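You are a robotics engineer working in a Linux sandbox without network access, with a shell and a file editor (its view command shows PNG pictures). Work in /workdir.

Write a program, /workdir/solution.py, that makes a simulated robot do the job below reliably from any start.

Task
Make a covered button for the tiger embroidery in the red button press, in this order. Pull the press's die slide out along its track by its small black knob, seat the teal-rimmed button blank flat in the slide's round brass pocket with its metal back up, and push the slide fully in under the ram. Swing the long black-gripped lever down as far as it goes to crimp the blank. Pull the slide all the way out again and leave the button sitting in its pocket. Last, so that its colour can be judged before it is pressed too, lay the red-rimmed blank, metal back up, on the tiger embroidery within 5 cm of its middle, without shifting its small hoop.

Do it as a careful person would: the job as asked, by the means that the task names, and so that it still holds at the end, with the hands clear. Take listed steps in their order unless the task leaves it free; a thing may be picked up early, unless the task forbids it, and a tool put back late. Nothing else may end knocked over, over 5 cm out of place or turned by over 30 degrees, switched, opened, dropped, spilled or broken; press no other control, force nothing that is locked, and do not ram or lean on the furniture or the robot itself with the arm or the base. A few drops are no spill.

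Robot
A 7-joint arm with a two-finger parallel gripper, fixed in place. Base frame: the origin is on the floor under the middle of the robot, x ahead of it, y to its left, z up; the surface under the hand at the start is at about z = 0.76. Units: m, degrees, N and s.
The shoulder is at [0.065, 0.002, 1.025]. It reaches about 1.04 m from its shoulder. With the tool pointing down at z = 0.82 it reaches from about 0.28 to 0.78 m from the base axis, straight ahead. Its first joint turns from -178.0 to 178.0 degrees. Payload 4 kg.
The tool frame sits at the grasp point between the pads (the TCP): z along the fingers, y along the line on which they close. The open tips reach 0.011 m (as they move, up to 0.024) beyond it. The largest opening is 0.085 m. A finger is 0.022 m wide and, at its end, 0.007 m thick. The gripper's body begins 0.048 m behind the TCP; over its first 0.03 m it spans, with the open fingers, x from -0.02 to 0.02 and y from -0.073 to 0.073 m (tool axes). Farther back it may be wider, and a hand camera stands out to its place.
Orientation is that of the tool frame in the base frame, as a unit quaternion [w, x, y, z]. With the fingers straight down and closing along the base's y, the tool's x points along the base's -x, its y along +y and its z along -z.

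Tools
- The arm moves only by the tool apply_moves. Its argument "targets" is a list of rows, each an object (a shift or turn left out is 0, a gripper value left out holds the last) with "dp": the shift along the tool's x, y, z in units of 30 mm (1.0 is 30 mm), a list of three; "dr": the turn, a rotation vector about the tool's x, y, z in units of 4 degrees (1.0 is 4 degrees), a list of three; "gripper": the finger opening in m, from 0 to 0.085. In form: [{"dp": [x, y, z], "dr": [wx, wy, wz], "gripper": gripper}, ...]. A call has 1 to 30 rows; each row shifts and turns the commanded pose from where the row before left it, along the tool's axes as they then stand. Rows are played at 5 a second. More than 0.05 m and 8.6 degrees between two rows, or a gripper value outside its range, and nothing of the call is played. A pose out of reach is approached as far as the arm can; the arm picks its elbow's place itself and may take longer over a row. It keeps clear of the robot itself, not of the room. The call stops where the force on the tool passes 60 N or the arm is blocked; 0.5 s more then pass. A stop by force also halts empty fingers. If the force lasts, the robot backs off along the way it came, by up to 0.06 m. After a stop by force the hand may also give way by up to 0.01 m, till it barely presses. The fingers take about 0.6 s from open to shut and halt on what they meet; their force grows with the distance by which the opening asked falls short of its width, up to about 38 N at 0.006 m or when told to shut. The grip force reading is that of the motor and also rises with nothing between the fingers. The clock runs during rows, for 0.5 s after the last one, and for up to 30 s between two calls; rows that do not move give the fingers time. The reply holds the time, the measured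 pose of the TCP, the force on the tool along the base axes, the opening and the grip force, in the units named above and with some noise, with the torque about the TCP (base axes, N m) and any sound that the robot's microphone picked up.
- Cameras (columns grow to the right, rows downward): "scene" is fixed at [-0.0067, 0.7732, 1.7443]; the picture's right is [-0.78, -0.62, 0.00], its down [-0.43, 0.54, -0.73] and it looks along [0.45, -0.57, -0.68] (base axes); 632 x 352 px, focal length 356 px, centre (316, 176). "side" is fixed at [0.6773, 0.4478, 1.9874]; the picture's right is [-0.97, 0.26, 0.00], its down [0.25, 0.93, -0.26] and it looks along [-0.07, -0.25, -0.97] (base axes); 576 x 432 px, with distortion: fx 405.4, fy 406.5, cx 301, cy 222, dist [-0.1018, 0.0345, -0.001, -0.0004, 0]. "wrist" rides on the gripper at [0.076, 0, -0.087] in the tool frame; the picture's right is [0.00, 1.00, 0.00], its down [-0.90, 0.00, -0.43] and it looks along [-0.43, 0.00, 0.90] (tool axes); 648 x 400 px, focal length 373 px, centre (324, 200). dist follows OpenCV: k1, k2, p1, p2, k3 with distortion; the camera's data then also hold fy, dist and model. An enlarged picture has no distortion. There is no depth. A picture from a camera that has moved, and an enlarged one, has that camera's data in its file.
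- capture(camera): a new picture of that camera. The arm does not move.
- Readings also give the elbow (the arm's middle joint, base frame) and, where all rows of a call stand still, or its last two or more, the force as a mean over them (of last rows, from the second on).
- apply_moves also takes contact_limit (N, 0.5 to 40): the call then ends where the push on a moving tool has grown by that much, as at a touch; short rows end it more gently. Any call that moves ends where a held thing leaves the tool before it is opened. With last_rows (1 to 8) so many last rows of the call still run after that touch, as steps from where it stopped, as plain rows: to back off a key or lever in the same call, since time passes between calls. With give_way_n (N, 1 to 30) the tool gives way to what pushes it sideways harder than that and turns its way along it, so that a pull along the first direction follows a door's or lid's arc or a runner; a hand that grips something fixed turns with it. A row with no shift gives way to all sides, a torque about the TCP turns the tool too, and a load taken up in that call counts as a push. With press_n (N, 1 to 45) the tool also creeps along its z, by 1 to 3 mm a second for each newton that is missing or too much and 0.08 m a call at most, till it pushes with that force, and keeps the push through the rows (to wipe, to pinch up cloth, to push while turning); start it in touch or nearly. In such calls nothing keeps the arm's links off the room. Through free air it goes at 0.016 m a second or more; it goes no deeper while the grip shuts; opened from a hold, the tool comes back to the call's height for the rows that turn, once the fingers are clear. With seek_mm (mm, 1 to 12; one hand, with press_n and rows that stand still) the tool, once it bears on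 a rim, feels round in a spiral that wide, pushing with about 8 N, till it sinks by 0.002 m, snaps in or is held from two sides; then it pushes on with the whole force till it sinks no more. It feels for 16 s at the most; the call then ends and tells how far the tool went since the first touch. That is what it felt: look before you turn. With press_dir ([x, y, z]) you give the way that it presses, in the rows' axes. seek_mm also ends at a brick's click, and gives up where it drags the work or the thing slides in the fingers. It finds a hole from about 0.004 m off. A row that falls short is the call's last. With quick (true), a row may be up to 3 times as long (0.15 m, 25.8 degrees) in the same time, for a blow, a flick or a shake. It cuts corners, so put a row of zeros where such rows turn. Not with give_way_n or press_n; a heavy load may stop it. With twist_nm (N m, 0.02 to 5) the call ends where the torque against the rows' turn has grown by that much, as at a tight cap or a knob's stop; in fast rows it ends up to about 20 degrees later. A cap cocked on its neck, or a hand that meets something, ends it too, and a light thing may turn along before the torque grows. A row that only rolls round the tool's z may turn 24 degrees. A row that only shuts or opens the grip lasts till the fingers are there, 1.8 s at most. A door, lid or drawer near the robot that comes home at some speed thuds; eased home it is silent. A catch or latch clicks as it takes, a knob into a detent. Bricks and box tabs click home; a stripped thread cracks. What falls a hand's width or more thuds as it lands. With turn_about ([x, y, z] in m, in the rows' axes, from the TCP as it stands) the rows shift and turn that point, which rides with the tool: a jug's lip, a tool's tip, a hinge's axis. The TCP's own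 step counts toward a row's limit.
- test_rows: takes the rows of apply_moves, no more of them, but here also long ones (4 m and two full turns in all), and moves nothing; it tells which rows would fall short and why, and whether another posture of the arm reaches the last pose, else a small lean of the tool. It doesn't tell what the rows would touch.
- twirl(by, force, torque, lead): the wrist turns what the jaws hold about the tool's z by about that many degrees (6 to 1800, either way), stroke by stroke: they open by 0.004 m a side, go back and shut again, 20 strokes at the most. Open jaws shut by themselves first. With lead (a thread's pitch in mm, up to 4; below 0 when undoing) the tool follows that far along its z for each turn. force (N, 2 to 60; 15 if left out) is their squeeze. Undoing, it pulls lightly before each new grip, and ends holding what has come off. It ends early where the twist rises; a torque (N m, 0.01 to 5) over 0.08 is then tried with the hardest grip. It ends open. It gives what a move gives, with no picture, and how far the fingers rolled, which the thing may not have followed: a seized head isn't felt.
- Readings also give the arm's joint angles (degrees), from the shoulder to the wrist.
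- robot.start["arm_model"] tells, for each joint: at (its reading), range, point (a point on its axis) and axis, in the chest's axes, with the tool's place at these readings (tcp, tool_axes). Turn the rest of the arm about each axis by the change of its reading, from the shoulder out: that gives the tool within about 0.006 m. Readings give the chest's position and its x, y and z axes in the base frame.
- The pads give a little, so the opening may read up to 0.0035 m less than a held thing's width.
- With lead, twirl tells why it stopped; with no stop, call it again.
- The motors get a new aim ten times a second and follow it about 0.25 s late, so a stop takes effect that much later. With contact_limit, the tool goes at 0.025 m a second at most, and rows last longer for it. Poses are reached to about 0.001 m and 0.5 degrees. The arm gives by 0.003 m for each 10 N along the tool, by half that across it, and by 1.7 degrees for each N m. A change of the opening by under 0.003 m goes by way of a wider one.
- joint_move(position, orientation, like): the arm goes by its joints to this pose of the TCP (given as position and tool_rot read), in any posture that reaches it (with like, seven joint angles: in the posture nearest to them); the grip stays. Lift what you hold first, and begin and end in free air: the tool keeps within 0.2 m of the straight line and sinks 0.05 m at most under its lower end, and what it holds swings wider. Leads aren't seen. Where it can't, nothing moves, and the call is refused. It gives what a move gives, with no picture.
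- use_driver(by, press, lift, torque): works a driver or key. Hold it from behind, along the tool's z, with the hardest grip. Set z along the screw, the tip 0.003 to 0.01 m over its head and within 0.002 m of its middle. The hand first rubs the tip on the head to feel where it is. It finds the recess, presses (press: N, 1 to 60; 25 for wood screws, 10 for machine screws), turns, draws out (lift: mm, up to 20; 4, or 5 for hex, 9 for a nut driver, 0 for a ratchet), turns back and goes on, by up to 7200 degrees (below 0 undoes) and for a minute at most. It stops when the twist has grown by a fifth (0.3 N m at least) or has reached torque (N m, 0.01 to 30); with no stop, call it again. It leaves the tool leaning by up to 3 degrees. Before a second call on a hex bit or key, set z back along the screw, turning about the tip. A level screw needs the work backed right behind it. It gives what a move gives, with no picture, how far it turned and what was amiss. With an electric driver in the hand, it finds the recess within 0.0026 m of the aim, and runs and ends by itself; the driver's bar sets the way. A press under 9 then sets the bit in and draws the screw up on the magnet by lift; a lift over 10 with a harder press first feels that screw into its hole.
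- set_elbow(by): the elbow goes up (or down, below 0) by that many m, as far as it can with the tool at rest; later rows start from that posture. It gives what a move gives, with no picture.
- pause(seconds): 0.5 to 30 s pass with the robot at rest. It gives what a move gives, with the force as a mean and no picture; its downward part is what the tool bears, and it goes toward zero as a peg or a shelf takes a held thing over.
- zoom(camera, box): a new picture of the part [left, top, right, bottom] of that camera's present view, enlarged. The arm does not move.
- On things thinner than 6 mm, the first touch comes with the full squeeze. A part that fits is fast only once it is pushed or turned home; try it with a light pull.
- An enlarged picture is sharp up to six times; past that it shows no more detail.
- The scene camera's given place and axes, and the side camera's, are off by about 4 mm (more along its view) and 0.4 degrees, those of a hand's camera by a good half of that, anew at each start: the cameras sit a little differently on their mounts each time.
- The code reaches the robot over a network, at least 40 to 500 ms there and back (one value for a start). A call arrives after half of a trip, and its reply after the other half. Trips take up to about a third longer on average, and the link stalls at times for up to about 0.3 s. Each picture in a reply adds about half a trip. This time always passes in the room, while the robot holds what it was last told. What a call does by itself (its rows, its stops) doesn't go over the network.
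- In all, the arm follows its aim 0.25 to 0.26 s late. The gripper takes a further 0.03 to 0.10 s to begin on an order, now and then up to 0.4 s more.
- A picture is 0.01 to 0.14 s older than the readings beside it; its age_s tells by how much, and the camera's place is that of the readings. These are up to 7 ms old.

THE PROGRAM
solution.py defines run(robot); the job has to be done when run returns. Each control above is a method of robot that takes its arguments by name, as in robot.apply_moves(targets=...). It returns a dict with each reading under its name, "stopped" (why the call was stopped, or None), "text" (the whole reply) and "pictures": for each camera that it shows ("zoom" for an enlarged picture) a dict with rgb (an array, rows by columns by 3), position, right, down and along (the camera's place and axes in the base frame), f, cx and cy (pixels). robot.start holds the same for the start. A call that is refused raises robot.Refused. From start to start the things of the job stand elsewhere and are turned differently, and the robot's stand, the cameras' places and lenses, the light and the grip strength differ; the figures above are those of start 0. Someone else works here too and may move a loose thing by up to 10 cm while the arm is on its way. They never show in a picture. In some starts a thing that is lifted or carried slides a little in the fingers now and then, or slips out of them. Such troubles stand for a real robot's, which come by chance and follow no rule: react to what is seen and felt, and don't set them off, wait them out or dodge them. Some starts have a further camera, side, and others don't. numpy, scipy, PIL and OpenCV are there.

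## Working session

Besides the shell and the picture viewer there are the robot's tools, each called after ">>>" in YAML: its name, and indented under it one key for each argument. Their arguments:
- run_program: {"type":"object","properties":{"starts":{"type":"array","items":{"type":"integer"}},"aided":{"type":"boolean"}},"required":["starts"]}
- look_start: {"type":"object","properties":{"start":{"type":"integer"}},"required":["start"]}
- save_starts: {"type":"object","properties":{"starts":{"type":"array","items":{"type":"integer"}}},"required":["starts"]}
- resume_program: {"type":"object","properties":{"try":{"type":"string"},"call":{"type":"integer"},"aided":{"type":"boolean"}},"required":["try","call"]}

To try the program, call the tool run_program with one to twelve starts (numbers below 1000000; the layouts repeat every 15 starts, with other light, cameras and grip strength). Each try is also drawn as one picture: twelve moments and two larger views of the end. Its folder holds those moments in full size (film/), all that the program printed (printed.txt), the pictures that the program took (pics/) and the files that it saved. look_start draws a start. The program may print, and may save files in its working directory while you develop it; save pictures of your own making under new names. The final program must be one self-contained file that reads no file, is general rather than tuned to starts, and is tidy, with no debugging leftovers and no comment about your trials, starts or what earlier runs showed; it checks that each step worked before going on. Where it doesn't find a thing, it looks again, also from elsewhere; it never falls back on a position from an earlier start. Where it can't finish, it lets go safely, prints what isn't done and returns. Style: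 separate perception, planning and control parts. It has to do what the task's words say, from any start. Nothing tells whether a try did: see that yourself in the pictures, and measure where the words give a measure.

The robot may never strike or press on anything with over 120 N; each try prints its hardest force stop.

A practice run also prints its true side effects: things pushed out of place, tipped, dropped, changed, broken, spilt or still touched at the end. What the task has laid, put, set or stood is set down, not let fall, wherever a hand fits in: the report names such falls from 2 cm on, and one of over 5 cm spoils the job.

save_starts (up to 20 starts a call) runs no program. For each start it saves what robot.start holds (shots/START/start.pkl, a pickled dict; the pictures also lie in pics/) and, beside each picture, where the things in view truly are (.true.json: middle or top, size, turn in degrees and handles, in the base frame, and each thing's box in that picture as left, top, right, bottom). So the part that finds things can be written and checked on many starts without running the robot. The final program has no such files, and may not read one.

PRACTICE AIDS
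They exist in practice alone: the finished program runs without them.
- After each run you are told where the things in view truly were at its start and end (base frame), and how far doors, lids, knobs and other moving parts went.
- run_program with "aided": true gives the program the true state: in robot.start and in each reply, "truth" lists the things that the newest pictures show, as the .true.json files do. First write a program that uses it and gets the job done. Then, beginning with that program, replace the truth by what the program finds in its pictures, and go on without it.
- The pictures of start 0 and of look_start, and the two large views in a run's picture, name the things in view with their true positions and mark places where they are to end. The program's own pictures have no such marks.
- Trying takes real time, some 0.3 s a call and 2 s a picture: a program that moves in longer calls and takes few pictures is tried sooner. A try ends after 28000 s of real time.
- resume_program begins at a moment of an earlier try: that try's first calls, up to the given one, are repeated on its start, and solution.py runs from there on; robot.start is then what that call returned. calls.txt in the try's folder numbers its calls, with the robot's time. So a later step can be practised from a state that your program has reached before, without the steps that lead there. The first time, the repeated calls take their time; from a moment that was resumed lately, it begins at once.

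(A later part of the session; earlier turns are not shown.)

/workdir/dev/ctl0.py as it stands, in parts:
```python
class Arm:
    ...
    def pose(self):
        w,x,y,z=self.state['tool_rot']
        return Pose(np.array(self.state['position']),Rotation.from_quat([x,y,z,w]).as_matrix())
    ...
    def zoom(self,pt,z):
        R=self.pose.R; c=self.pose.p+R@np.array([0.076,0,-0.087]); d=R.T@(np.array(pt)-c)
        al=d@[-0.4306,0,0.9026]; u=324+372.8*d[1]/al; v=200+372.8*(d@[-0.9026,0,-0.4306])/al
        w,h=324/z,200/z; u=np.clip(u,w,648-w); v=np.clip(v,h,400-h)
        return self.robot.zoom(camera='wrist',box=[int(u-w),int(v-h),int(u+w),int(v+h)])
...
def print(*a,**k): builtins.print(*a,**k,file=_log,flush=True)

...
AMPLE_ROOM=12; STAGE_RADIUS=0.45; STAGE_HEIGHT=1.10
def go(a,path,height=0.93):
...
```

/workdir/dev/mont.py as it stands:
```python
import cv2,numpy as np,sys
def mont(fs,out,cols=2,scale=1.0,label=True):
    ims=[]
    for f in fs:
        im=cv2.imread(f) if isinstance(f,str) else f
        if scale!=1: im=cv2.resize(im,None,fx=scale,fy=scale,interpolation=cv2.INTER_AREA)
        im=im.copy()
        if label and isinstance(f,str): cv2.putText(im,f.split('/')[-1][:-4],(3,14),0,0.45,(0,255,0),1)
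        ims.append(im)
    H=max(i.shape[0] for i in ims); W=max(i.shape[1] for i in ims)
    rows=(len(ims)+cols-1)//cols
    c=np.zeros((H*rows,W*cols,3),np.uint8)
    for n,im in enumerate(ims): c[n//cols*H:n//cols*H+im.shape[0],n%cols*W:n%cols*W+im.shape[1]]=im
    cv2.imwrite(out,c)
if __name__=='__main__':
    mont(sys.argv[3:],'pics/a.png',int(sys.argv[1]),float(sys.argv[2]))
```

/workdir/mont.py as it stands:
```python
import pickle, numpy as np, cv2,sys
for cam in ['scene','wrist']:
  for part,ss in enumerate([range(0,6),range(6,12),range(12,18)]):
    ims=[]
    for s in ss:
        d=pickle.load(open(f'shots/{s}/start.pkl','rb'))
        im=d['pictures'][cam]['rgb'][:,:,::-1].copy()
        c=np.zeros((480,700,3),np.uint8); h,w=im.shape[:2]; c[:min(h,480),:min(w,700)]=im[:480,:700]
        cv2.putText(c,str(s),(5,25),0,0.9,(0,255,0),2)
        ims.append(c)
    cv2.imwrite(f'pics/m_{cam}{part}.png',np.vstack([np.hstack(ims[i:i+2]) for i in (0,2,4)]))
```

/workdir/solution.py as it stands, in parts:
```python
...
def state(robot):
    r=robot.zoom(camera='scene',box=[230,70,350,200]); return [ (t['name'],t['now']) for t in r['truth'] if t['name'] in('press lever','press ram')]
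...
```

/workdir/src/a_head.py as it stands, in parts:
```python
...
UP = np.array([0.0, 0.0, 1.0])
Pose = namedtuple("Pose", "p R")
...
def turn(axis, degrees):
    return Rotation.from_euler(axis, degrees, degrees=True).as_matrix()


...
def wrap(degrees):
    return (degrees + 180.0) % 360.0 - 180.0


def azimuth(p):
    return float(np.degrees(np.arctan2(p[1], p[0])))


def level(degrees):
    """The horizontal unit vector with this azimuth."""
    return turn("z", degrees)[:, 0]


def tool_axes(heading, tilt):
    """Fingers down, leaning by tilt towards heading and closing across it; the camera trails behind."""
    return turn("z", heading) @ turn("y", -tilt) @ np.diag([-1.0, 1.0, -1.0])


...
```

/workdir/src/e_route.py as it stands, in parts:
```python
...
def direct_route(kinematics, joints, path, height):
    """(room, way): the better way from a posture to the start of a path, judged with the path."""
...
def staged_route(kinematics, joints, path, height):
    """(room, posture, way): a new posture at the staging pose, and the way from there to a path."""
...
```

```bash
cd /workdir; cat > dev/e6.py <<'E'
import pickle
CAM=np.array([0.076,0,-0.087]); CAM_ALONG=np.array([-0.4306,0,0.9026])
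def look_pose(target,heading,tilt,distance,ahead=0.0):
    R=tool_axes(heading,tilt); sight=R@turn('y',-ahead)@CAM_ALONG
    return Pose(target-distance*sight-R@CAM,R)
def run(robot):
    a=Arm(robot); data=[]; things={}
    def shot(tag,zoom=None):
        r=robot.capture(camera='wrist') if zoom is None else a.zoom(*zoom)
        p=list(r['pictures'].values())[0]
        for t in r['truth']: things[(t['name'],tuple(t.get('centre',t.get('top'))))]=t
        data.append(dict(tag=tag,pic=p,truth=r['truth'],pose=(a.pose.p,a.pose.R),opening=a.state['opening']))
    def pick(cands,height=0.93):
        for c in cands:
            if direct_route(a.kin,a.joints,[c],height)[0]>=AMPLE_ROOM: return go(a,[c],height)
        for c in cands:
            if staged_route(a.kin,a.joints,[c],height)[0]>=8: return go(a,[c],height)
        print('NO WAY')
    azs=[-70,-25,20,65]
    if azimuth(a.pose.p)>0: azs.reverse()
    for az in azs:
        pick([look_pose(0.6*level(az)+0.76*UP,az+180,-33.5,0.68)],1.15); shot('survey')
    die=[t for t in things.values() if t['name']=='press die'][0]; O=np.array(die['top'])-[0,0,0.024]; h=die['yaw']+90
    W=lambda *x:O+turn('z',h)@np.array(x); side=1 if wrap(h-azimuth(O))>0 else -1
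    for dh,tilt,d in ((0,5,0.30),(40,15,0.29),(10,32,0.27)):
        pick([look_pose(W(-0.035,0,0.02),h+dh*side,tilt,d,3)]); shot('press')
    shot('slide',(W(-0.02,0,0.03),3))
    for t in [t for t in things.values() if t['name']=='button blank' and np.linalg.norm(np.array(t['centre'])-O)>0.25][:2]:
        B=np.array(t['centre']); az=azimuth(B)
        pick([look_pose(B,az+dh,tilt,0.35) for dh,tilt in((180,-25),(180,-10),(90,-25),(-90,-25),(180,0))]); shot('over'); shot('overz',(B,4))
        B=np.array(min([t for t in data[-2]['truth'] if t['name']=='button blank'],key=lambda t:np.linalg.norm(np.array(t['centre'])-B))['centre'])
        Rs=[tool_axes(az+dh,15) for dh in((180,150,-150) if np.hypot(*B[:2])<0.4 else (30,-30,0))]
        pick([Pose(B+0.045*UP-0.0233*R[:,2]-0.004*R[:,0],R) for R in Rs]); shot('hover'); shot('hoverz',(B,3))
    H=np.array([t for t in things.values() if t['name']=='tiger embroidery hoop'][0]['centre']); az=azimuth(H)
    pick([look_pose(H,az+dh,15,0.27,5) for dh in(30,-30,50,-50)]); shot('hoop')
    pickle.dump(dict(data=data,things=list(things.values())),open('data.pkl','wb'))
E
cat src/a_head.py src/d_kin.py src/e_route.py dev/ctl0.py dev/e6.py > solution.py
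```

```text
(no output)
```

>>> run_program:
  starts: [3,5]
  aided: true

```text
start 3: the program ran to its end; ended at 82 s after 31 calls; force stops 0; side effects: press lever was not taken as far as it goes; picture: runs/009_start3/film.png
truly, at the start (base frame, m): die slide middle [0.466, -0.735, 0.78], slid to 0.0 (shut 0.0, open 0.08); button blank middle [0.14, -0.305, 0.767], turned 88.0 degrees; press die top [0.474, -0.742, 0.784], turned -135.0 degrees; press lever middle [0.469, -0.786, 0.984], turned to -0.0 degrees (shut 0.0, open 90.0); button blank middle [0.322, -0.309, 0.767], turned -68.0 degrees; tiger embroidery hoop middle [0.687, 0.018, 0.767], turned 12.0 degrees
truly, at the end (base frame, m): die slide middle [0.466, -0.735, 0.78], slid to 0.0 (shut 0.0, open 0.08); button blank middle [0.14, -0.305, 0.767], turned 88.0 degrees; press die top [0.474, -0.742, 0.784], turned -135.0 degrees; press lever middle [0.469, -0.786, 0.984], turned to -0.0 degrees (shut 0.0, open 90.0); button blank middle [0.322, -0.309, 0.767], turned -68.0 degrees; tiger embroidery hoop middle [0.687, 0.018, 0.767], turned 12.0 degrees; parked thread middle [0.645, -0.009, 0.773]; parked thread middle [0.648, -0.01, 0.772]; parked thread middle [0.659, -0.008, 0.776]; parked thread middle [0.644, 0.004, 0.772]; parked thread middle [0.658, -0.013, 0.773]; linen cloth middle [0.661, -0.015, 0.764]; parked thread middle [0.672, 0.059, 0.771]; hoop thumb screw middle [0.652, 0.069, 0.769], turned to -0.0 degrees (shut -360.0, open 360.0); parked thread middle [0.701, 0.053, 0.772]; parked thread middle [0.742, -0.007, 0.772]
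truly, parts that move: die slide slides from 0 (shut) to 80 (open) mm: 0 at the start, 0 to 0 on the way, 0 at the end; press lever turns from 0 (shut) to 90 (open) degrees: -0 at the start, -0 to -0 on the way, -0 at the end; hoop thumb screw turns from -360 (shut) to 360 (open) degrees: -0 at the start, -0 to -0 on the way, -0 at the end; winder crank turns from 0 (shut) to 360 (open) degrees: 0 at the start, 0 to 0 on the way, 0 at the end; winder chuck turns from 0 (shut) to 360 (open) degrees: 0 at the start, 0 to 0 on the way, 0 at the end; press ram slides from -1 (shut) to 31 (open) mm: 0 at the start, 0 to 0 on the way, 0 at the end

start 5: the program ran to its end; ended at 102 s after 37 calls; force stops 0; side effects: press lever was not taken as far as it goes; picture: runs/009_start5/film.png
truly, at the start (base frame, m): die slide middle [0.849, 0.01, 0.78], slid to 0.0 (shut 0.0, open 0.08); button blank middle [0.507, 0.059, 0.767], turned 66.0 degrees; press die top [0.86, 0.01, 0.784], turned -90.0 degrees; press lever middle [0.887, -0.024, 0.984], turned to -0.0 degrees (shut 0.0, open 90.0); button blank middle [0.357, 0.324, 0.767], turned -7.0 degrees; tiger embroidery hoop middle [0.528, 0.566, 0.767], turned -16.0 degrees
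truly, at the end (base frame, m): die slide middle [0.849, 0.01, 0.78], slid to 0.0 (shut 0.0, open 0.08); button blank middle [0.507, 0.059, 0.767], turned 66.0 degrees; press die top [0.86, 0.01, 0.784], turned -90.0 degrees; press lever middle [0.887, -0.024, 0.984], turned to -0.0 degrees (shut 0.0, open 90.0); button blank middle [0.357, 0.324, 0.767], turned -7.0 degrees; tiger embroidery hoop middle [0.528, 0.566, 0.767], turned -16.0 degrees; parked thread middle [0.564, 0.518, 0.772]; parked thread middle [0.567, 0.519, 0.772]; parked thread middle [0.568, 0.52, 0.772]; parked thread middle [0.49, 0.556, 0.776]; parked thread middle [0.487, 0.552, 0.773]; parked thread middle [0.479, 0.558, 0.773]; linen cloth middle [0.489, 0.548, 0.764]; parked thread middle [0.478, 0.561, 0.773]; parked thread middle [0.483, 0.575, 0.772]; parked thread middle [0.557, 0.589, 0.772]
truly, parts that move: die slide slides from 0 (shut) to 80 (open) mm: 0 at the start, 0 to 0 on the way, 0 at the end; press lever turns from 0 (shut) to 90 (open) degrees: -0 at the start, -0 to -0 on the way, -0 at the end; winder crank turns from 0 (shut) to 360 (open) degrees: 0 at the start, 0 to 0 on the way, 0 at the end; winder chuck turns from 0 (shut) to 360 (open) degrees: 0 at the start, 0 to 0 on the way, 0 at the end; press ram slides from -1 (shut) to 31 (open) mm: 0 at the start, 0 to 0 on the way, 0 at the end; bobbin box lid turns from 0 (shut) to 100 (open) degrees: -0 at the start, -0 to -0 on the way, -0 at the end
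```

```bash
cd /workdir; for d in $(ls -d runs/* | tail -2); do echo $d; grep -E 'go room|jm|NO' $d/log.txt | cut -c1-75 | awk '{printf "%s %s %s | ", $1,$2,$3}'; echo; done; python3 dev/mont.py 4 0.55 $(ls $d/pics/*.png | tail -n +4)
```

```text
runs/009_start3
jm [-78. 16. | go room 21 | go room 35 | go room 35 | go room 33 | NO WAY  | NO WAY  | jm [ -69. | go room 29 | go room 32 | go room 32 | go room 23 | go room 20 | go room 21 | 
runs/009_start5
jm [-78. 16. | go room 21 | go room 34 | go room 35 | go room 34 | jm [-48. 40. | go room 16 | go room 15 | go room 30 | go room 29 | go room 22 | go room 26 | go room 16 | go room 12 | 
```

View /workdir/pics/a.png

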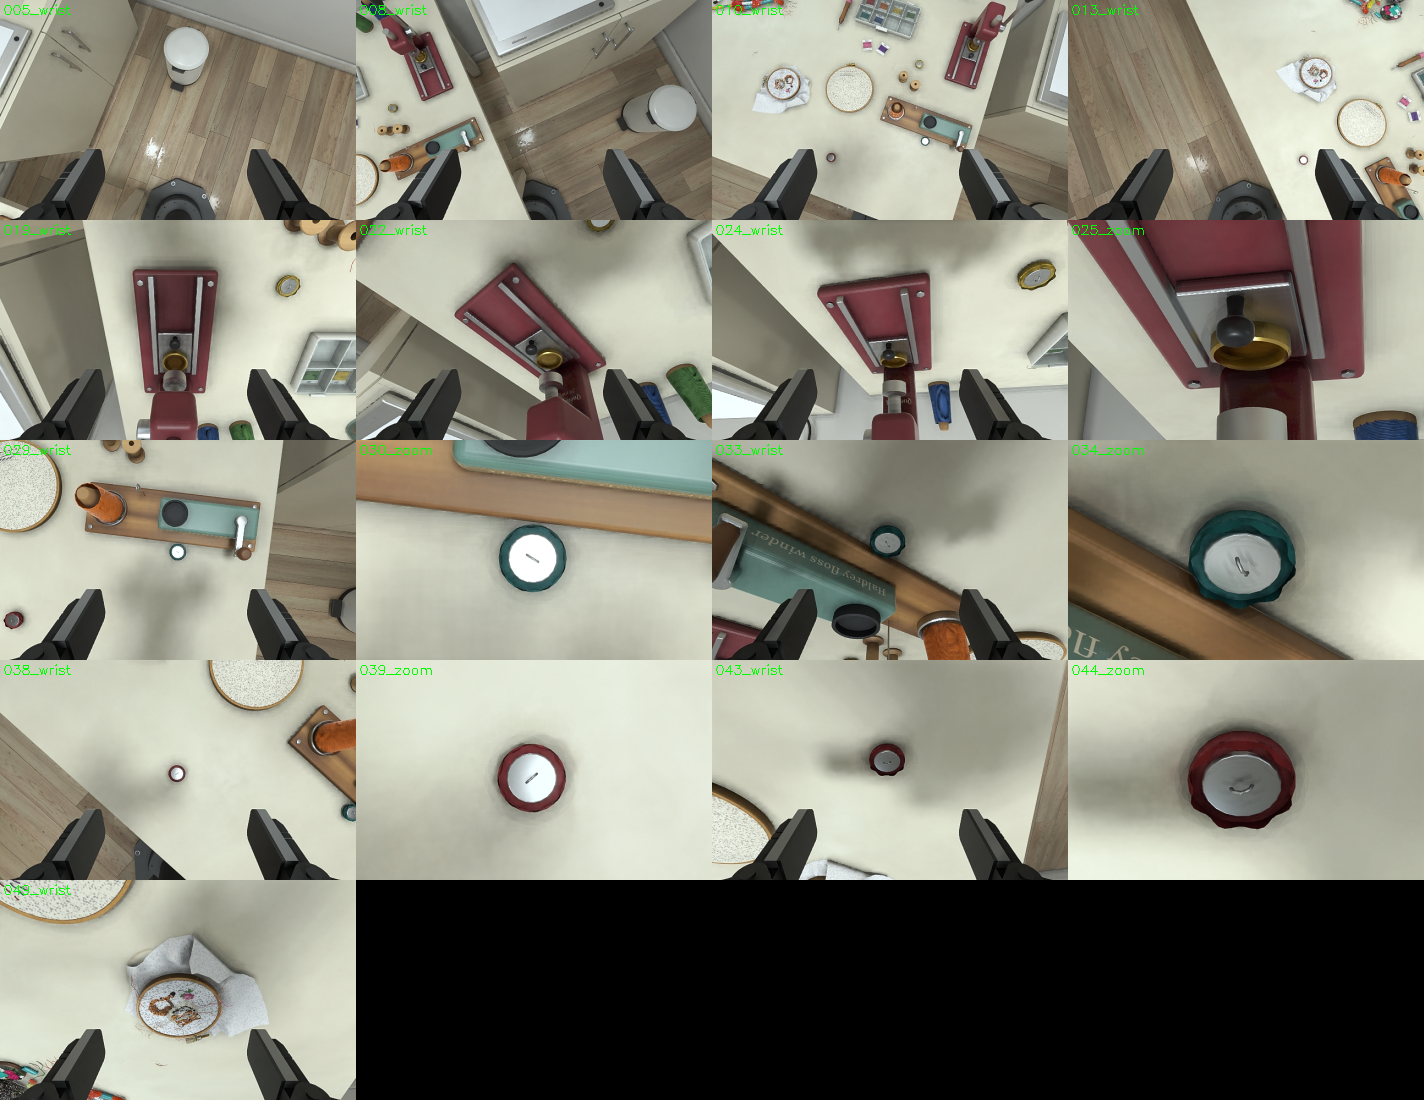

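```bash
cd /workdir; python3 - <<'E'
s=open('dev/e6.py').read()
s=s.replace("""    for dh,tilt,d in ((0,5,0.30),(40,15,0.29),(10,32,0.27)):
        pick([look_pose(W(-0.035,0,0.02),h+dh*side,tilt,d,3)]); shot('press')""","""    for opts in ([(0,t,0.31) for t in (5,12,19,26)],[(dh,t,0.30) for dh,t in ((40,15),(35,25),(30,32),(25,35))],[(0,36,0.27),(10,36,0.27)]):
        pick([look_pose(W(-0.035,0,0.02),h+dh*side,tilt,d,3) for dh,tilt,d in opts]); shot('press')""")
open('dev/e6.py','w').write(s)
E
cat src/a_head.py src/d_kin.py src/e_route.py dev/ctl0.py dev/e6.py > solution.py
```

```text
(no output)
```

>>> run_program:
  starts: [4,16,17,18,21,22,23,24,25,26,27,29]
  aided: true

```text
start 4: the program ran to its end; ended at 64 s after 32 calls; force stops 0; side effects: press lever was not taken as far as it goes; picture: runs/010_start4/film.png
truly, at the start (base frame, m): die slide middle [0.799, -0.14, 0.78], slid to 0.0 (shut 0.0, open 0.08); button blank middle [0.314, -0.012, 0.767], turned 82.0 degrees; press die top [0.81, -0.14, 0.784], turned -90.0 degrees; press lever middle [0.837, -0.174, 0.984], turned to -0.0 degrees (shut 0.0, open 90.0); button blank middle [0.368, 0.261, 0.767], turned -75.0 degrees; tiger embroidery hoop middle [0.538, 0.439, 0.767], turned 5.0 degrees; floss cone middle [0.515, 0.03, 0.824], turned -90.0 degrees
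truly, at the end (base frame, m): die slide middle [0.799, -0.14, 0.78], slid to 0.0 (shut 0.0, open 0.08); button blank middle [0.311, 0.065, 0.767], turned 87.0 degrees; press die top [0.81, -0.14, 0.784], turned -90.0 degrees; press lever middle [0.837, -0.174, 0.984], turned to -0.0 degrees (shut 0.0, open 90.0); button blank middle [0.368, 0.261, 0.767], turned -75.0 degrees; tiger embroidery hoop middle [0.538, 0.439, 0.767], turned 5.0 degrees; parked thread middle [0.505, 0.411, 0.773]; parked thread middle [0.495, 0.415, 0.772]; parked thread middle [0.49, 0.423, 0.774]; linen cloth middle [0.507, 0.409, 0.764]; parked thread middle [0.493, 0.431, 0.772]; parked thread middle [0.588, 0.407, 0.772]; parked thread middle [0.591, 0.409, 0.772]; parked thread middle [0.591, 0.411, 0.772]; parked thread middle [0.556, 0.472, 0.772]; parked thread middle [0.569, 0.473, 0.77]
truly, parts that move: die slide slides from 0 (shut) to 80 (open) mm: 0 at the start, 0 to 0 on the way, 0 at the end; press lever turns from 0 (shut) to 90 (open) degrees: -0 at the start, -0 to -0 on the way, -0 at the end; winder chuck turns from 0 (shut) to 360 (open) degrees: 0 at the start, 0 to 0 on the way, 0 at the end; practice hoop screw turns from -360 (shut) to 0 (open) degrees: 0 at the start, 0 to 0 on the way, 0 at the end; winder crank turns from 0 (shut) to 360 (open) degrees: 0 at the start, 0 to 0 on the way, 0 at the end; press ram slides from -1 (shut) to 31 (open) mm: 0 at the start, 0 to 0 on the way, 0 at the end; bobbin box lid turns from 0 (shut) to 100 (open) degrees: -0 at the start, -0 to -0 on the way, -0 at the end; hoop thumb screw turns from -360 (shut) to 360 (open) degrees: -0 at the start, -0 to -0 on the way, -0 at the end

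start 16: the program ran to its end; ended at 77 s after 34 calls; force stops 0; side effects: press lever was not taken as far as it goes; picture: runs/010_start16/film.png
truly, at the start (base frame, m): die slide middle [0.799, -0.19, 0.78], slid to 0.0 (shut 0.0, open 0.08); button blank middle [0.354, -0.164, 0.767], turned -90.0 degrees; press die top [0.81, -0.19, 0.784], turned -90.0 degrees; press lever middle [0.837, -0.224, 0.984], turned to -0.0 degrees (shut 0.0, open 90.0); button blank middle [0.394, 0.126, 0.767], turned -161.0 degrees; tiger embroidery hoop middle [0.614, 0.551, 0.767], turned -90.0 degrees; floss cone middle [0.515, -0.02, 0.824], turned -90.0 degrees; winder chuck middle [0.515, -0.13, 0.806], turned to 0.0 degrees (shut 0.0, open 360.0); winder crank middle [0.484, -0.23, 0.823], turned to 0.0 degrees (shut 0.0, open 360.0)
truly, at the end (base frame, m): die slide middle [0.799, -0.19, 0.78], slid to 0.0 (shut 0.0, open 0.08); button blank middle [0.354, -0.164, 0.767], turned -90.0 degrees; press die top [0.81, -0.19, 0.784], turned -90.0 degrees; press lever middle [0.837, -0.224, 0.984], turned to -0.0 degrees (shut 0.0, open 90.0); button blank middle [0.394, 0.126, 0.767], turned -161.0 degrees; tiger embroidery hoop middle [0.614, 0.551, 0.767], turned -90.0 degrees; parked thread middle [0.579, 0.5, 0.772]; parked thread middle [0.581, 0.5, 0.772]; parked thread middle [0.577, 0.503, 0.772]; parked thread middle [0.644, 0.517, 0.77]; parked thread middle [0.656, 0.509, 0.769]; parked thread middle [0.645, 0.531, 0.772]; parked thread middle [0.657, 0.558, 0.772]; parked thread middle [0.589, 0.587, 0.773]; linen cloth middle [0.586, 0.584, 0.764]; parked thread middle [0.593, 0.595, 0.773]
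truly, parts that move: die slide slides from 0 (shut) to 80 (open) mm: 0 at the start, 0 to 0 on the way, 0 at the end; press lever turns from 0 (shut) to 90 (open) degrees: -0 at the start, -0 to -0 on the way, -0 at the end; winder chuck turns from 0 (shut) to 360 (open) degrees: 0 at the start, 0 to 0 on the way, 0 at the end; winder crank turns from 0 (shut) to 360 (open) degrees: 0 at the start, 0 to 0 on the way, 0 at the end; practice hoop screw turns from -360 (shut) to 0 (open) degrees: 0 at the start, 0 to 0 on the way, 0 at the end; press ram slides from -1 (shut) to 31 (open) mm: 0 at the start, 0 to 0 on the way, 0 at the end; hoop thumb screw turns from -360 (shut) to 360 (open) degrees: -0 at the start, -0 to -0 on the way, -0 at the end

start 17: the program ran to its end; ended at 71 s after 33 calls; force stops 0; side effects: press lever was not taken as far as it goes; picture: runs/010_start17/film.png
truly, at the start (base frame, m): die slide middle [0.849, 0.01, 0.78], slid to 0.0 (shut 0.0, open 0.08); button blank middle [0.338, 0.043, 0.767], turned -32.0 degrees; press die top [0.86, 0.01, 0.784], turned -90.0 degrees; press lever middle [0.887, -0.024, 0.984], turned to -0.0 degrees (shut 0.0, open 90.0); button blank middle [0.342, 0.348, 0.767], turned 7.0 degrees; tiger embroidery hoop middle [0.563, 0.591, 0.767], turned 91.0 degrees
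truly, at the end (base frame, m): die slide middle [0.849, 0.01, 0.78], slid to 0.0 (shut 0.0, open 0.08); button blank middle [0.338, 0.043, 0.767], turned -32.0 degrees; press die top [0.86, 0.01, 0.784], turned -90.0 degrees; press lever middle [0.887, -0.024, 0.984], turned to -0.0 degrees (shut 0.0, open 90.0); button blank middle [0.342, 0.348, 0.767], turned 7.0 degrees; tiger embroidery hoop middle [0.563, 0.591, 0.767], turned 91.0 degrees; parked thread middle [0.568, 0.546, 0.772]; parked thread middle [0.582, 0.545, 0.773]; parked thread middle [0.585, 0.547, 0.773]; parked thread middle [0.588, 0.556, 0.773]; hoop thumb screw middle [0.506, 0.566, 0.769], turned to -0.0 degrees (shut -360.0, open 360.0); parked thread middle [0.521, 0.581, 0.773]; parked thread middle [0.52, 0.581, 0.772]; linen cloth middle [0.591, 0.559, 0.764]; parked thread middle [0.531, 0.611, 0.772]; parked thread middle [0.532, 0.625, 0.77]
truly, parts that move: die slide slides from 0 (shut) to 80 (open) mm: 0 at the start, 0 to 0 on the way, 0 at the end; press lever turns from 0 (shut) to 90 (open) degrees: -0 at the start, -0 to -0 on the way, -0 at the end; winder crank turns from 0 (shut) to 360 (open) degrees: 0 at the start, 0 to 0 on the way, 0 at the end; winder chuck turns from 0 (shut) to 360 (open) degrees: 0 at the start, 0 to 0 on the way, 0 at the end; press ram slides from -1 (shut) to 31 (open) mm: 0 at the start, 0 to 0 on the way, 0 at the end; bobbin box lid turns from 0 (shut) to 100 (open) degrees: -0 at the start, -0 to -0 on the way, -0 at the end; hoop thumb screw turns from -360 (shut) to 360 (open) degrees: -0 at the start, -0 to -0 on the way, -0 at the end

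start 18: the program ran to its end; ended at 67 s after 30 calls; force stops 0; side effects: press lever was not taken as far as it goes; picture: runs/010_start18/film.png
truly, at the start (base frame, m): die slide middle [0.466, -0.735, 0.78], slid to 0.0 (shut 0.0, open 0.08); button blank middle [0.14, -0.305, 0.767], turned 88.0 degrees; press die top [0.474, -0.742, 0.784], turned -135.0 degrees; press lever middle [0.469, -0.785, 0.984], turned to -0.0 degrees (shut 0.0, open 90.0); button blank middle [0.322, -0.309, 0.767], turned -68.0 degrees; tiger embroidery hoop middle [0.687, 0.019, 0.767], turned 12.0 degrees; winder crank middle [0.215, -0.54, 0.823], turned to 0.0 degrees (shut 0.0, open 360.0); floss cone middle [0.385, -0.414, 0.824], turned -135.0 degrees; winder chuck middle [0.308, -0.491, 0.806], turned to 0.0 degrees (shut 0.0, open 360.0)
truly, at the end (base frame, m): die slide middle [0.466, -0.735, 0.78], slid to 0.0 (shut 0.0, open 0.08); button blank middle [0.14, -0.305, 0.767], turned 88.0 degrees; press die top [0.474, -0.742, 0.784], turned -135.0 degrees; press lever middle [0.469, -0.785, 0.984], turned to -0.0 degrees (shut 0.0, open 90.0); button blank middle [0.322, -0.309, 0.767], turned -68.0 degrees; tiger embroidery hoop middle [0.687, 0.019, 0.767], turned 12.0 degrees; parked thread middle [0.645, -0.009, 0.773]; parked thread middle [0.648, -0.01, 0.772]; parked thread middle [0.659, -0.008, 0.776]; parked thread middle [0.644, 0.004, 0.772]; parked thread middle [0.658, -0.013, 0.773]; linen cloth middle [0.661, -0.015, 0.764]; parked thread middle [0.672, 0.059, 0.771]; hoop thumb screw middle [0.652, 0.069, 0.769], turned to -0.0 degrees (shut -360.0, open 360.0); parked thread middle [0.701, 0.053, 0.772]; parked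 thread middle [0.715, 0.056, 0.77]
truly, parts that move: die slide slides from 0 (shut) to 80 (open) mm: 0 at the start, 0 to 0 on the way, 0 at the end; press lever turns from 0 (shut) to 90 (open) degrees: -0 at the start, -0 to -0 on the way, -0 at the end; winder crank turns from 0 (shut) to 360 (open) degrees: 0 at the start, 0 to 0 on the way, 0 at the end; winder chuck turns from 0 (shut) to 360 (open) degrees: 0 at the start, 0 to 0 on the way, 0 at the end; press ram slides from -1 (shut) to 31 (open) mm: 0 at the start, 0 to 0 on the way, 0 at the end; bobbin box lid turns from 0 (shut) to 100 (open) degrees: -0 at the start, -0 to -0 on the way, -0 at the end; hoop thumb screw turns from -360 (shut) to 360 (open) degrees: -0 at the start, -0 to -0 on the way, -0 at the end

start 21: the program ran to its end; ended at 99 s after 37 calls; force stops 0; side effects: press lever was not taken as far as it goes; picture: runs/010_start21/film.png
truly, at the start (base frame, m): die slide middle [0.849, -0.09, 0.78], slid to 0.0 (shut 0.0, open 0.08); button blank middle [0.361, 0.039, 0.767], turned -89.0 degrees; press die top [0.86, -0.09, 0.784], turned -90.0 degrees; press lever middle [0.887, -0.124, 0.984], turned to -0.0 degrees (shut 0.0, open 90.0); button blank middle [0.372, 0.329, 0.767], turned -1.0 degrees; tiger embroidery hoop middle [0.57, 0.492, 0.767], turned 156.0 degrees; floss cone middle [0.565, 0.08, 0.824], turned -90.0 degrees
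truly, at the end (base frame, m): die slide middle [0.849, -0.09, 0.78], slid to 0.0 (shut 0.0, open 0.08); button blank middle [0.361, 0.039, 0.767], turned -89.0 degrees; press die top [0.86, -0.09, 0.784], turned -90.0 degrees; press lever middle [0.887, -0.124, 0.984], turned to -0.0 degrees (shut 0.0, open 90.0); button blank middle [0.372, 0.329, 0.767], turned -1.0 degrees; tiger embroidery hoop middle [0.57, 0.492, 0.767], turned 156.0 degrees; hoop thumb screw middle [0.569, 0.43, 0.769], turned to 0.0 degrees (shut -360.0, open 360.0); parked thread middle [0.559, 0.45, 0.773]; parked thread middle [0.56, 0.45, 0.773]; parked thread middle [0.538, 0.472, 0.772]; parked thread middle [0.515, 0.471, 0.769]; parked thread middle [0.526, 0.478, 0.77]; parked thread middle [0.613, 0.477, 0.772]; parked thread middle [0.62, 0.489, 0.773]; parked thread middle [0.619, 0.493, 0.773]; parked thread middle [0.612, 0.5, 0.773]
truly, parts that move: die slide slides from 0 (shut) to 80 (open) mm: 0 at the start, 0 to 0 on the way, 0 at the end; press lever turns from 0 (shut) to 90 (open) degrees: -0 at the start, -0 to -0 on the way, -0 at the end; winder chuck turns from 0 (shut) to 360 (open) degrees: 0 at the start, 0 to 0 on the way, 0 at the end; winder crank turns from 0 (shut) to 360 (open) degrees: 0 at the start, 0 to 0 on the way, 0 at the end; practice hoop screw turns from -360 (shut) to 0 (open) degrees: 0 at the start, 0 to 0 on the way, 0 at the end; press ram slides from -1 (shut) to 31 (open) mm: 0 at the start, 0 to 0 on the way, 0 at the end; hoop thumb screw turns from -360 (shut) to 360 (open) degrees: 0 at the start, 0 to 0 on the way, 0 at the end

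start 22: the program ran to its end; ended at 83 s after 32 calls; force stops 0; side effects: press lever was not taken as far as it goes; picture: runs/010_start22/film.png
truly, at the start (base frame, m): die slide middle [0.502, -0.699, 0.78], slid to 0.0 (shut 0.0, open 0.08); button blank middle [0.212, -0.226, 0.767], turned -99.0 degrees; press die top [0.509, -0.707, 0.784], turned -135.0 degrees; press lever middle [0.504, -0.75, 0.984], turned to -0.0 degrees (shut 0.0, open 90.0); button blank middle [0.421, -0.052, 0.767], turned 124.0 degrees; tiger embroidery hoop middle [0.689, -0.114, 0.767], turned 173.0 degrees; floss cone middle [0.421, -0.378, 0.824], turned -135.0 degrees; winder chuck middle [0.343, -0.456, 0.806], turned to 0.0 degrees (shut 0.0, open 360.0); winder crank middle [0.25, -0.505, 0.823], turned to 0.0 degrees (shut 0.0, open 360.0)
truly, at the end (base frame, m): die slide middle [0.502, -0.699, 0.78], slid to 0.0 (shut 0.0, open 0.08); button blank middle [0.212, -0.226, 0.767], turned -99.0 degrees; press die top [0.509, -0.707, 0.784], turned -135.0 degrees; press lever middle [0.504, -0.75, 0.984], turned to -0.0 degrees (shut 0.0, open 90.0); button blank middle [0.421, -0.052, 0.767], turned 124.0 degrees; tiger embroidery hoop middle [0.689, -0.114, 0.767], turned 173.0 degrees; parked thread middle [0.646, -0.072, 0.772]; parked thread middle [0.643, -0.074, 0.772]; parked thread middle [0.643, -0.075, 0.772]; parked thread middle [0.727, -0.094, 0.773]; parked thread middle [0.651, -0.139, 0.77]; parked thread middle [0.664, -0.142, 0.772]; linen cloth middle [0.725, -0.091, 0.764]; parked thread middle [0.736, -0.099, 0.773]; parked thread middle [0.738, -0.102, 0.773]; parked thread middle [0.642, -0.15, 0.769]
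truly, parts that move: die slide slides from 0 (shut) to 80 (open) mm: 0 at the start, 0 to 0 on the way, 0 at the end; press lever turns from 0 (shut) to 90 (open) degrees: -0 at the start, -0 to -0 on the way, -0 at the end; winder chuck turns from 0 (shut) to 360 (open) degrees: 0 at the start, 0 to 0 on the way, 0 at the end; winder crank turns from 0 (shut) to 360 (open) degrees: 0 at the start, 0 to 0 on the way, 0 at the end; press ram slides from -1 (shut) to 31 (open) mm: 0 at the start, 0 to 0 on the way, 0 at the end; bobbin box lid turns from 0 (shut) to 100 (open) degrees: -0 at the start, -0 to -0 on the way, -0 at the end

start 23: the program ran to its end; ended at 94 s after 37 calls; force stops 0; side effects: press lever was not taken as far as it goes; picture: runs/010_start23/film.png
truly, at the start (base frame, m): die slide middle [0.799, -0.14, 0.78], slid to 0.0 (shut 0.0, open 0.08); button blank middle [0.452, -0.037, 0.767], turned -135.0 degrees; press die top [0.81, -0.14, 0.784], turned -90.0 degrees; press lever middle [0.837, -0.174, 0.984], turned to -0.0 degrees (shut 0.0, open 90.0); button blank middle [0.417, 0.065, 0.767], turned -62.0 degrees; tiger embroidery hoop middle [0.605, 0.412, 0.767], turned -79.0 degrees; practice hoop middle [0.54, 0.202, 0.765], turned -70.0 degrees; floss cone middle [0.515, 0.03, 0.824], turned -90.0 degrees; practice hoop screw middle [0.617, 0.223, 0.765], turned to 0.0 degrees (shut -360.0, open 0.0)
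truly, at the end (base frame, m): die slide middle [0.799, -0.14, 0.78], slid to 0.0 (shut 0.0, open 0.08); button blank middle [0.452, -0.037, 0.767], turned -135.0 degrees; press die top [0.81, -0.14, 0.784], turned -90.0 degrees; press lever middle [0.837, -0.174, 0.984], turned to -0.0 degrees (shut 0.0, open 90.0); button blank middle [0.417, 0.065, 0.767], turned -62.0 degrees; tiger embroidery hoop middle [0.605, 0.412, 0.767], turned -79.0 degrees; parked thread middle [0.581, 0.355, 0.772]; parked thread middle [0.579, 0.358, 0.772]; parked thread middle [0.583, 0.355, 0.772]; parked thread middle [0.642, 0.383, 0.77]; parked thread middle [0.64, 0.397, 0.772]; parked thread middle [0.654, 0.378, 0.769]; parked thread middle [0.574, 0.441, 0.773]; linen cloth middle [0.572, 0.438, 0.764]; parked thread middle [0.576, 0.451, 0.773]; parked thread middle [0.578, 0.454, 0.773]
truly, parts that move: die slide slides from 0 (shut) to 80 (open) mm: 0 at the start, 0 to 0 on the way, 0 at the end; press lever turns from 0 (shut) to 90 (open) degrees: -0 at the start, -0 to -0 on the way, -0 at the end; practice hoop screw turns from -360 (shut) to 0 (open) degrees: 0 at the start, 0 to 0 on the way, 0 at the end; winder chuck turns from 0 (shut) to 360 (open) degrees: 0 at the start, 0 to 0 on the way, 0 at the end; winder crank turns from 0 (shut) to 360 (open) degrees: 0 at the start, 0 to 0 on the way, 0 at the end; press ram slides from -1 (shut) to 31 (open) mm: 0 at the start, 0 to 0 on the way, 0 at the end; hoop thumb screw turns from -360 (shut) to 360 (open) degrees: -0 at the start, -0 to -0 on the way, -0 at the end

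start 24: the program ran to its end; ended at 93 s after 36 calls; force stops 0; side effects: press lever was not taken as far as it goes; picture: runs/010_start24/film.png
truly, at the start (base frame, m): die slide middle [0.849, 0.01, 0.78], slid to 0.0 (shut 0.0, open 0.08); button blank middle [0.473, 0.033, 0.767], turned -132.0 degrees; press die top [0.86, 0.01, 0.784], turned -90.0 degrees; press lever middle [0.887, -0.024, 0.984], turned to -0.0 degrees (shut 0.0, open 90.0); button blank middle [0.421, 0.3, 0.767], turned -4.0 degrees; tiger embroidery hoop middle [0.651, 0.576, 0.767], turned -37.0 degrees; floss cone middle [0.565, 0.18, 0.824], turned -90.0 degrees; winder chuck middle [0.565, 0.07, 0.806], turned to 0.0 degrees (shut 0.0, open 360.0); practice hoop middle [0.59, 0.352, 0.765], turned -70.0 degrees
truly, at the end (base frame, m): die slide middle [0.849, 0.01, 0.78], slid to 0.0 (shut 0.0, open 0.08); button blank middle [0.473, 0.033, 0.767], turned -132.0 degrees; press die top [0.86, 0.01, 0.784], turned -90.0 degrees; press lever middle [0.887, -0.024, 0.984], turned to -0.0 degrees (shut 0.0, open 90.0); button blank middle [0.421, 0.3, 0.767], turned -4.0 degrees; tiger embroidery hoop middle [0.651, 0.576, 0.767], turned -37.0 degrees; parked thread middle [0.668, 0.518, 0.772]; parked thread middle [0.671, 0.518, 0.772]; parked thread middle [0.672, 0.519, 0.772]; parked thread middle [0.608, 0.577, 0.773]; linen cloth middle [0.609, 0.573, 0.764]; parked thread middle [0.603, 0.586, 0.773]; parked thread middle [0.603, 0.589, 0.773]; parked thread middle [0.686, 0.588, 0.772]; parked thread middle [0.697, 0.58, 0.77]; parked thread middle [0.71, 0.584, 0.769]
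truly, parts that move: die slide slides from 0 (shut) to 80 (open) mm: 0 at the start, 0 to 0 on the way, 0 at the end; press lever turns from 0 (shut) to 90 (open) degrees: -0 at the start, -0 to -0 on the way, -0 at the end; winder chuck turns from 0 (shut) to 360 (open) degrees: 0 at the start, 0 to 0 on the way, 0 at the end; winder crank turns from 0 (shut) to 360 (open) degrees: 0 at the start, 0 to 0 on the way, 0 at the end; press ram slides from -1 (shut) to 31 (open) mm: 0 at the start, 0 to 0 on the way, 0 at the end; bobbin box lid turns from 0 (shut) to 100 (open) degrees: -0 at the start, -0 to -0 on the way, -0 at the end; practice hoop screw turns from -360 (shut) to 0 (open) degrees: 0 at the start, 0 to 0 on the way, 0 at the end

start 25: the program ran to its end; ended at 81 s after 31 calls; force stops 0; side effects: press lever was not taken as far as it goes; picture: runs/010_start25/film.png
truly, at the start (base frame, m): die slide middle [0.799, -0.14, 0.78], slid to 0.0 (shut 0.0, open 0.08); button blank middle [0.332, -0.119, 0.767], turned 79.0 degrees; press die top [0.81, -0.14, 0.784], turned -90.0 degrees; press lever middle [0.837, -0.174, 0.984], turned to -0.0 degrees (shut 0.0, open 90.0); button blank middle [0.324, 0.165, 0.767], turned 104.0 degrees; tiger embroidery hoop middle [0.533, 0.398, 0.767], turned -4.0 degrees; winder crank middle [0.484, -0.18, 0.823], turned to 0.0 degrees (shut 0.0, open 360.0)
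truly, at the end (base frame, m): die slide middle [0.799, -0.14, 0.78], slid to 0.0 (shut 0.0, open 0.08); button blank middle [0.332, -0.119, 0.767], turned 79.0 degrees; press die top [0.81, -0.14, 0.784], turned -90.0 degrees; press lever middle [0.837, -0.174, 0.984], turned to -0.0 degrees (shut 0.0, open 90.0); button blank middle [0.324, 0.165, 0.767], turned 104.0 degrees; tiger embroidery hoop middle [0.533, 0.398, 0.767], turned -4.0 degrees; parked thread middle [0.499, 0.38, 0.776]; parked thread middle [0.496, 0.376, 0.773]; parked thread middle [0.488, 0.38, 0.773]; parked thread middle [0.485, 0.383, 0.773]; linen cloth middle [0.499, 0.373, 0.764]; parked thread middle [0.488, 0.396, 0.772]; parked thread middle [0.579, 0.358, 0.772]; parked thread middle [0.582, 0.36, 0.772]; practice hoop middle [0.54, 0.202, 0.765], turned -70.0 degrees; parked thread middle [0.556, 0.428, 0.772]
truly, parts that move: die slide slides from 0 (shut) to 80 (open) mm: 0 at the start, 0 to 0 on the way, 0 at the end; press lever turns from 0 (shut) to 90 (open) degrees: -0 at the start, -0 to -0 on the way, -0 at the end; winder crank turns from 0 (shut) to 360 (open) degrees: 0 at the start, 0 to 0 on the way, 0 at the end; press ram slides from -1 (shut) to 31 (open) mm: 0 at the start, 0 to 0 on the way, 0 at the end; winder chuck turns from 0 (shut) to 360 (open) degrees: 0 at the start, 0 to 0 on the way, 0 at the end; hoop thumb screw turns from -360 (shut) to 360 (open) degrees: -0 at the start, -0 to -0 on the way, -0 at the end

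start 26: the program ran to its end; ended at 69 s after 32 calls; force stops 0; side effects: press lever was not taken as far as it goes; picture: runs/010_start26/film.png
truly, at the start (base frame, m): die slide middle [0.799, -0.19, 0.78], slid to 0.0 (shut 0.0, open 0.08); button blank middle [0.361, -0.117, 0.767], turned -6.0 degrees; press die top [0.81, -0.19, 0.784], turned -90.0 degrees; press lever middle [0.837, -0.224, 0.984], turned to -0.0 degrees (shut 0.0, open 90.0); button blank middle [0.307, 0.118, 0.767], turned -28.0 degrees; tiger embroidery hoop middle [0.614, 0.551, 0.767], turned -90.0 degrees; winder crank middle [0.484, -0.23, 0.823], turned to 0.0 degrees (shut 0.0, open 360.0); winder chuck middle [0.515, -0.13, 0.806], turned to 0.0 degrees (shut 0.0, open 360.0)
truly, at the end (base frame, m): die slide middle [0.799, -0.19, 0.78], slid to 0.0 (shut 0.0, open 0.08); button blank middle [0.361, -0.117, 0.767], turned -6.0 degrees; press die top [0.81, -0.19, 0.784], turned -90.0 degrees; press lever middle [0.837, -0.224, 0.984], turned to -0.0 degrees (shut 0.0, open 90.0); button blank middle [0.307, 0.118, 0.767], turned -28.0 degrees; tiger embroidery hoop middle [0.614, 0.551, 0.767], turned -90.0 degrees; parked thread middle [0.579, 0.5, 0.772]; parked thread middle [0.581, 0.5, 0.772]; parked thread middle [0.577, 0.503, 0.772]; parked thread middle [0.644, 0.517, 0.77]; parked thread middle [0.656, 0.509, 0.769]; parked thread middle [0.645, 0.531, 0.772]; parked thread middle [0.657, 0.558, 0.771]; parked thread middle [0.589, 0.587, 0.773]; linen cloth middle [0.586, 0.584, 0.764]; parked thread middle [0.593, 0.595, 0.773]
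truly, parts that move: die slide slides from 0 (shut) to 80 (open) mm: 0 at the start, 0 to 0 on the way, 0 at the end; press lever turns from 0 (shut) to 90 (open) degrees: -0 at the start, -0 to -0 on the way, -0 at the end; winder crank turns from 0 (shut) to 360 (open) degrees: 0 at the start, 0 to 0 on the way, 0 at the end; winder chuck turns from 0 (shut) to 360 (open) degrees: 0 at the start, 0 to 0 on the way, 0 at the end; press ram slides from -1 (shut) to 31 (open) mm: 0 at the start, 0 to 0 on the way, 0 at the end; practice hoop screw turns from -360 (shut) to 0 (open) degrees: 0 at the start, 0 to 0 on the way, 0 at the end; hoop thumb screw turns from -360 (shut) to 360 (open) degrees: -0 at the start, -0 to -0 on the way, -0 at the end

start 27: the program ran to its end; ended at 88 s after 34 calls; force stops 0; side effects: press lever was not taken as far as it goes; picture: runs/010_start27/film.png
truly, at the start (base frame, m): die slide middle [0.799, -0.14, 0.78], slid to 0.0 (shut 0.0, open 0.08); button blank middle [0.271, -0.037, 0.767], turned -136.0 degrees; press die top [0.81, -0.14, 0.784], turned -90.0 degrees; press lever middle [0.837, -0.174, 0.984], turned to -0.0 degrees (shut 0.0, open 90.0); button blank middle [0.382, 0.188, 0.767], turned 10.0 degrees; tiger embroidery hoop middle [0.56, 0.431, 0.767], turned -132.0 degrees; floss cone middle [0.515, 0.03, 0.824], turned -90.0 degrees; winder chuck middle [0.515, -0.08, 0.806], turned to 0.0 degrees (shut 0.0, open 360.0); winder crank middle [0.484, -0.18, 0.823], turned to 0.0 degrees (shut 0.0, open 360.0)
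truly, at the end (base frame, m): die slide middle [0.799, -0.14, 0.78], slid to 0.0 (shut 0.0, open 0.08); button blank middle [0.271, -0.037, 0.767], turned -136.0 degrees; press die top [0.81, -0.14, 0.784], turned -90.0 degrees; press lever middle [0.837, -0.174, 0.984], turned to -0.0 degrees (shut 0.0, open 90.0); button blank middle [0.382, 0.188, 0.767], turned 10.0 degrees; tiger embroidery hoop middle [0.56, 0.431, 0.767], turned -132.0 degrees; parked thread middle [0.563, 0.372, 0.769]; parked thread middle [0.56, 0.385, 0.77]; parked thread middle [0.569, 0.394, 0.772]; parked thread middle [0.501, 0.415, 0.772]; parked thread middle [0.5, 0.416, 0.772]; parked thread middle [0.501, 0.42, 0.772]; parked thread middle [0.597, 0.407, 0.774]; parked thread middle [0.597, 0.408, 0.773]; hoop thumb screw middle [0.619, 0.41, 0.769], turned to -0.0 degrees (shut -360.0, open 360.0); parked thread middle [0.565, 0.474, 0.773]
truly, parts that move: die slide slides from 0 (shut) to 80 (open) mm: 0 at the start, 0 to 0 on the way, 0 at the end; press lever turns from 0 (shut) to 90 (open) degrees: -0 at the start, -0 to -0 on the way, -0 at the end; winder chuck turns from 0 (shut) to 360 (open) degrees: 0 at the start, 0 to 0 on the way, 0 at the end; winder crank turns from 0 (shut) to 360 (open) degrees: 0 at the start, 0 to 0 on the way, 0 at the end; practice hoop screw turns from -360 (shut) to 0 (open) degrees: 0 at the start, 0 to 0 on the way, 0 at the end; press ram slides from -1 (shut) to 31 (open) mm: 0 at the start, 0 to 0 on the way, 0 at the end; hoop thumb screw turns from -360 (shut) to 360 (open) degrees: -0 at the start, -0 to -0 on the way, -0 at the end

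start 29: the program ran to its end; ended at 81 s after 31 calls; force stops 0; side effects: press lever was not taken as far as it goes; picture: runs/010_start29/film.png
truly, at the start (base frame, m): die slide middle [0.502, -0.699, 0.78], slid to 0.0 (shut 0.0, open 0.08); button blank middle [0.155, -0.319, 0.767], turned 166.0 degrees; press die top [0.509, -0.707, 0.784], turned -135.0 degrees; press lever middle [0.504, -0.75, 0.984], turned to -0.0 degrees (shut 0.0, open 90.0); button blank middle [0.388, -0.106, 0.767], turned -27.0 degrees; tiger embroidery hoop middle [0.769, 0.166, 0.767], turned -139.0 degrees; winder crank middle [0.25, -0.505, 0.823], turned to 0.0 degrees (shut 0.0, open 360.0); winder chuck middle [0.343, -0.456, 0.806], turned to 0.0 degrees (shut 0.0, open 360.0); floss cone middle [0.421, -0.378, 0.824], turned -135.0 degrees
truly, at the end (base frame, m): die slide middle [0.502, -0.699, 0.78], slid to 0.0 (shut 0.0, open 0.08); button blank middle [0.155, -0.319, 0.767], turned 166.0 degrees; press die top [0.509, -0.707, 0.784], turned -135.0 degrees; press lever middle [0.504, -0.75, 0.984], turned to -0.0 degrees (shut 0.0, open 90.0); button blank middle [0.388, -0.106, 0.767], turned -27.0 degrees; tiger embroidery hoop middle [0.769, 0.166, 0.767], turned -139.0 degrees; parked thread middle [0.708, 0.158, 0.772]; parked thread middle [0.709, 0.157, 0.772]; parked thread middle [0.709, 0.161, 0.772]; parked thread middle [0.763, 0.12, 0.77]; parked thread middle [0.765, 0.106, 0.769]; parked thread middle [0.774, 0.128, 0.772]; parked thread middle [0.802, 0.138, 0.772]; parked thread middle [0.802, 0.138, 0.771]; parked thread middle [0.779, 0.207, 0.773]; hoop thumb screw middle [0.825, 0.138, 0.769], turned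 to -0.0 degrees (shut -360.0, open 360.0)
truly, parts that move: die slide slides from 0 (shut) to 80 (open) mm: 0 at the start, 0 to 0 on the way, 0 at the end; press lever turns from 0 (shut) to 90 (open) degrees: -0 at the start, -0 to -0 on the way, -0 at the end; winder crank turns from 0 (shut) to 360 (open) degrees: 0 at the start, 0 to 0 on the way, 0 at the end; winder chuck turns from 0 (shut) to 360 (open) degrees: 0 at the start, 0 to 0 on the way, 0 at the end; press ram slides from -1 (shut) to 31 (open) mm: 0 at the start, 0 to 0 on the way, 0 at the end; bobbin box lid turns from 0 (shut) to 100 (open) degrees: -0 at the start, -0 to -0 on the way, -0 at the end; hoop thumb screw turns from -360 (shut) to 360 (open) degrees: -0 at the start, -0 to -0 on the way, -0 at the end
```

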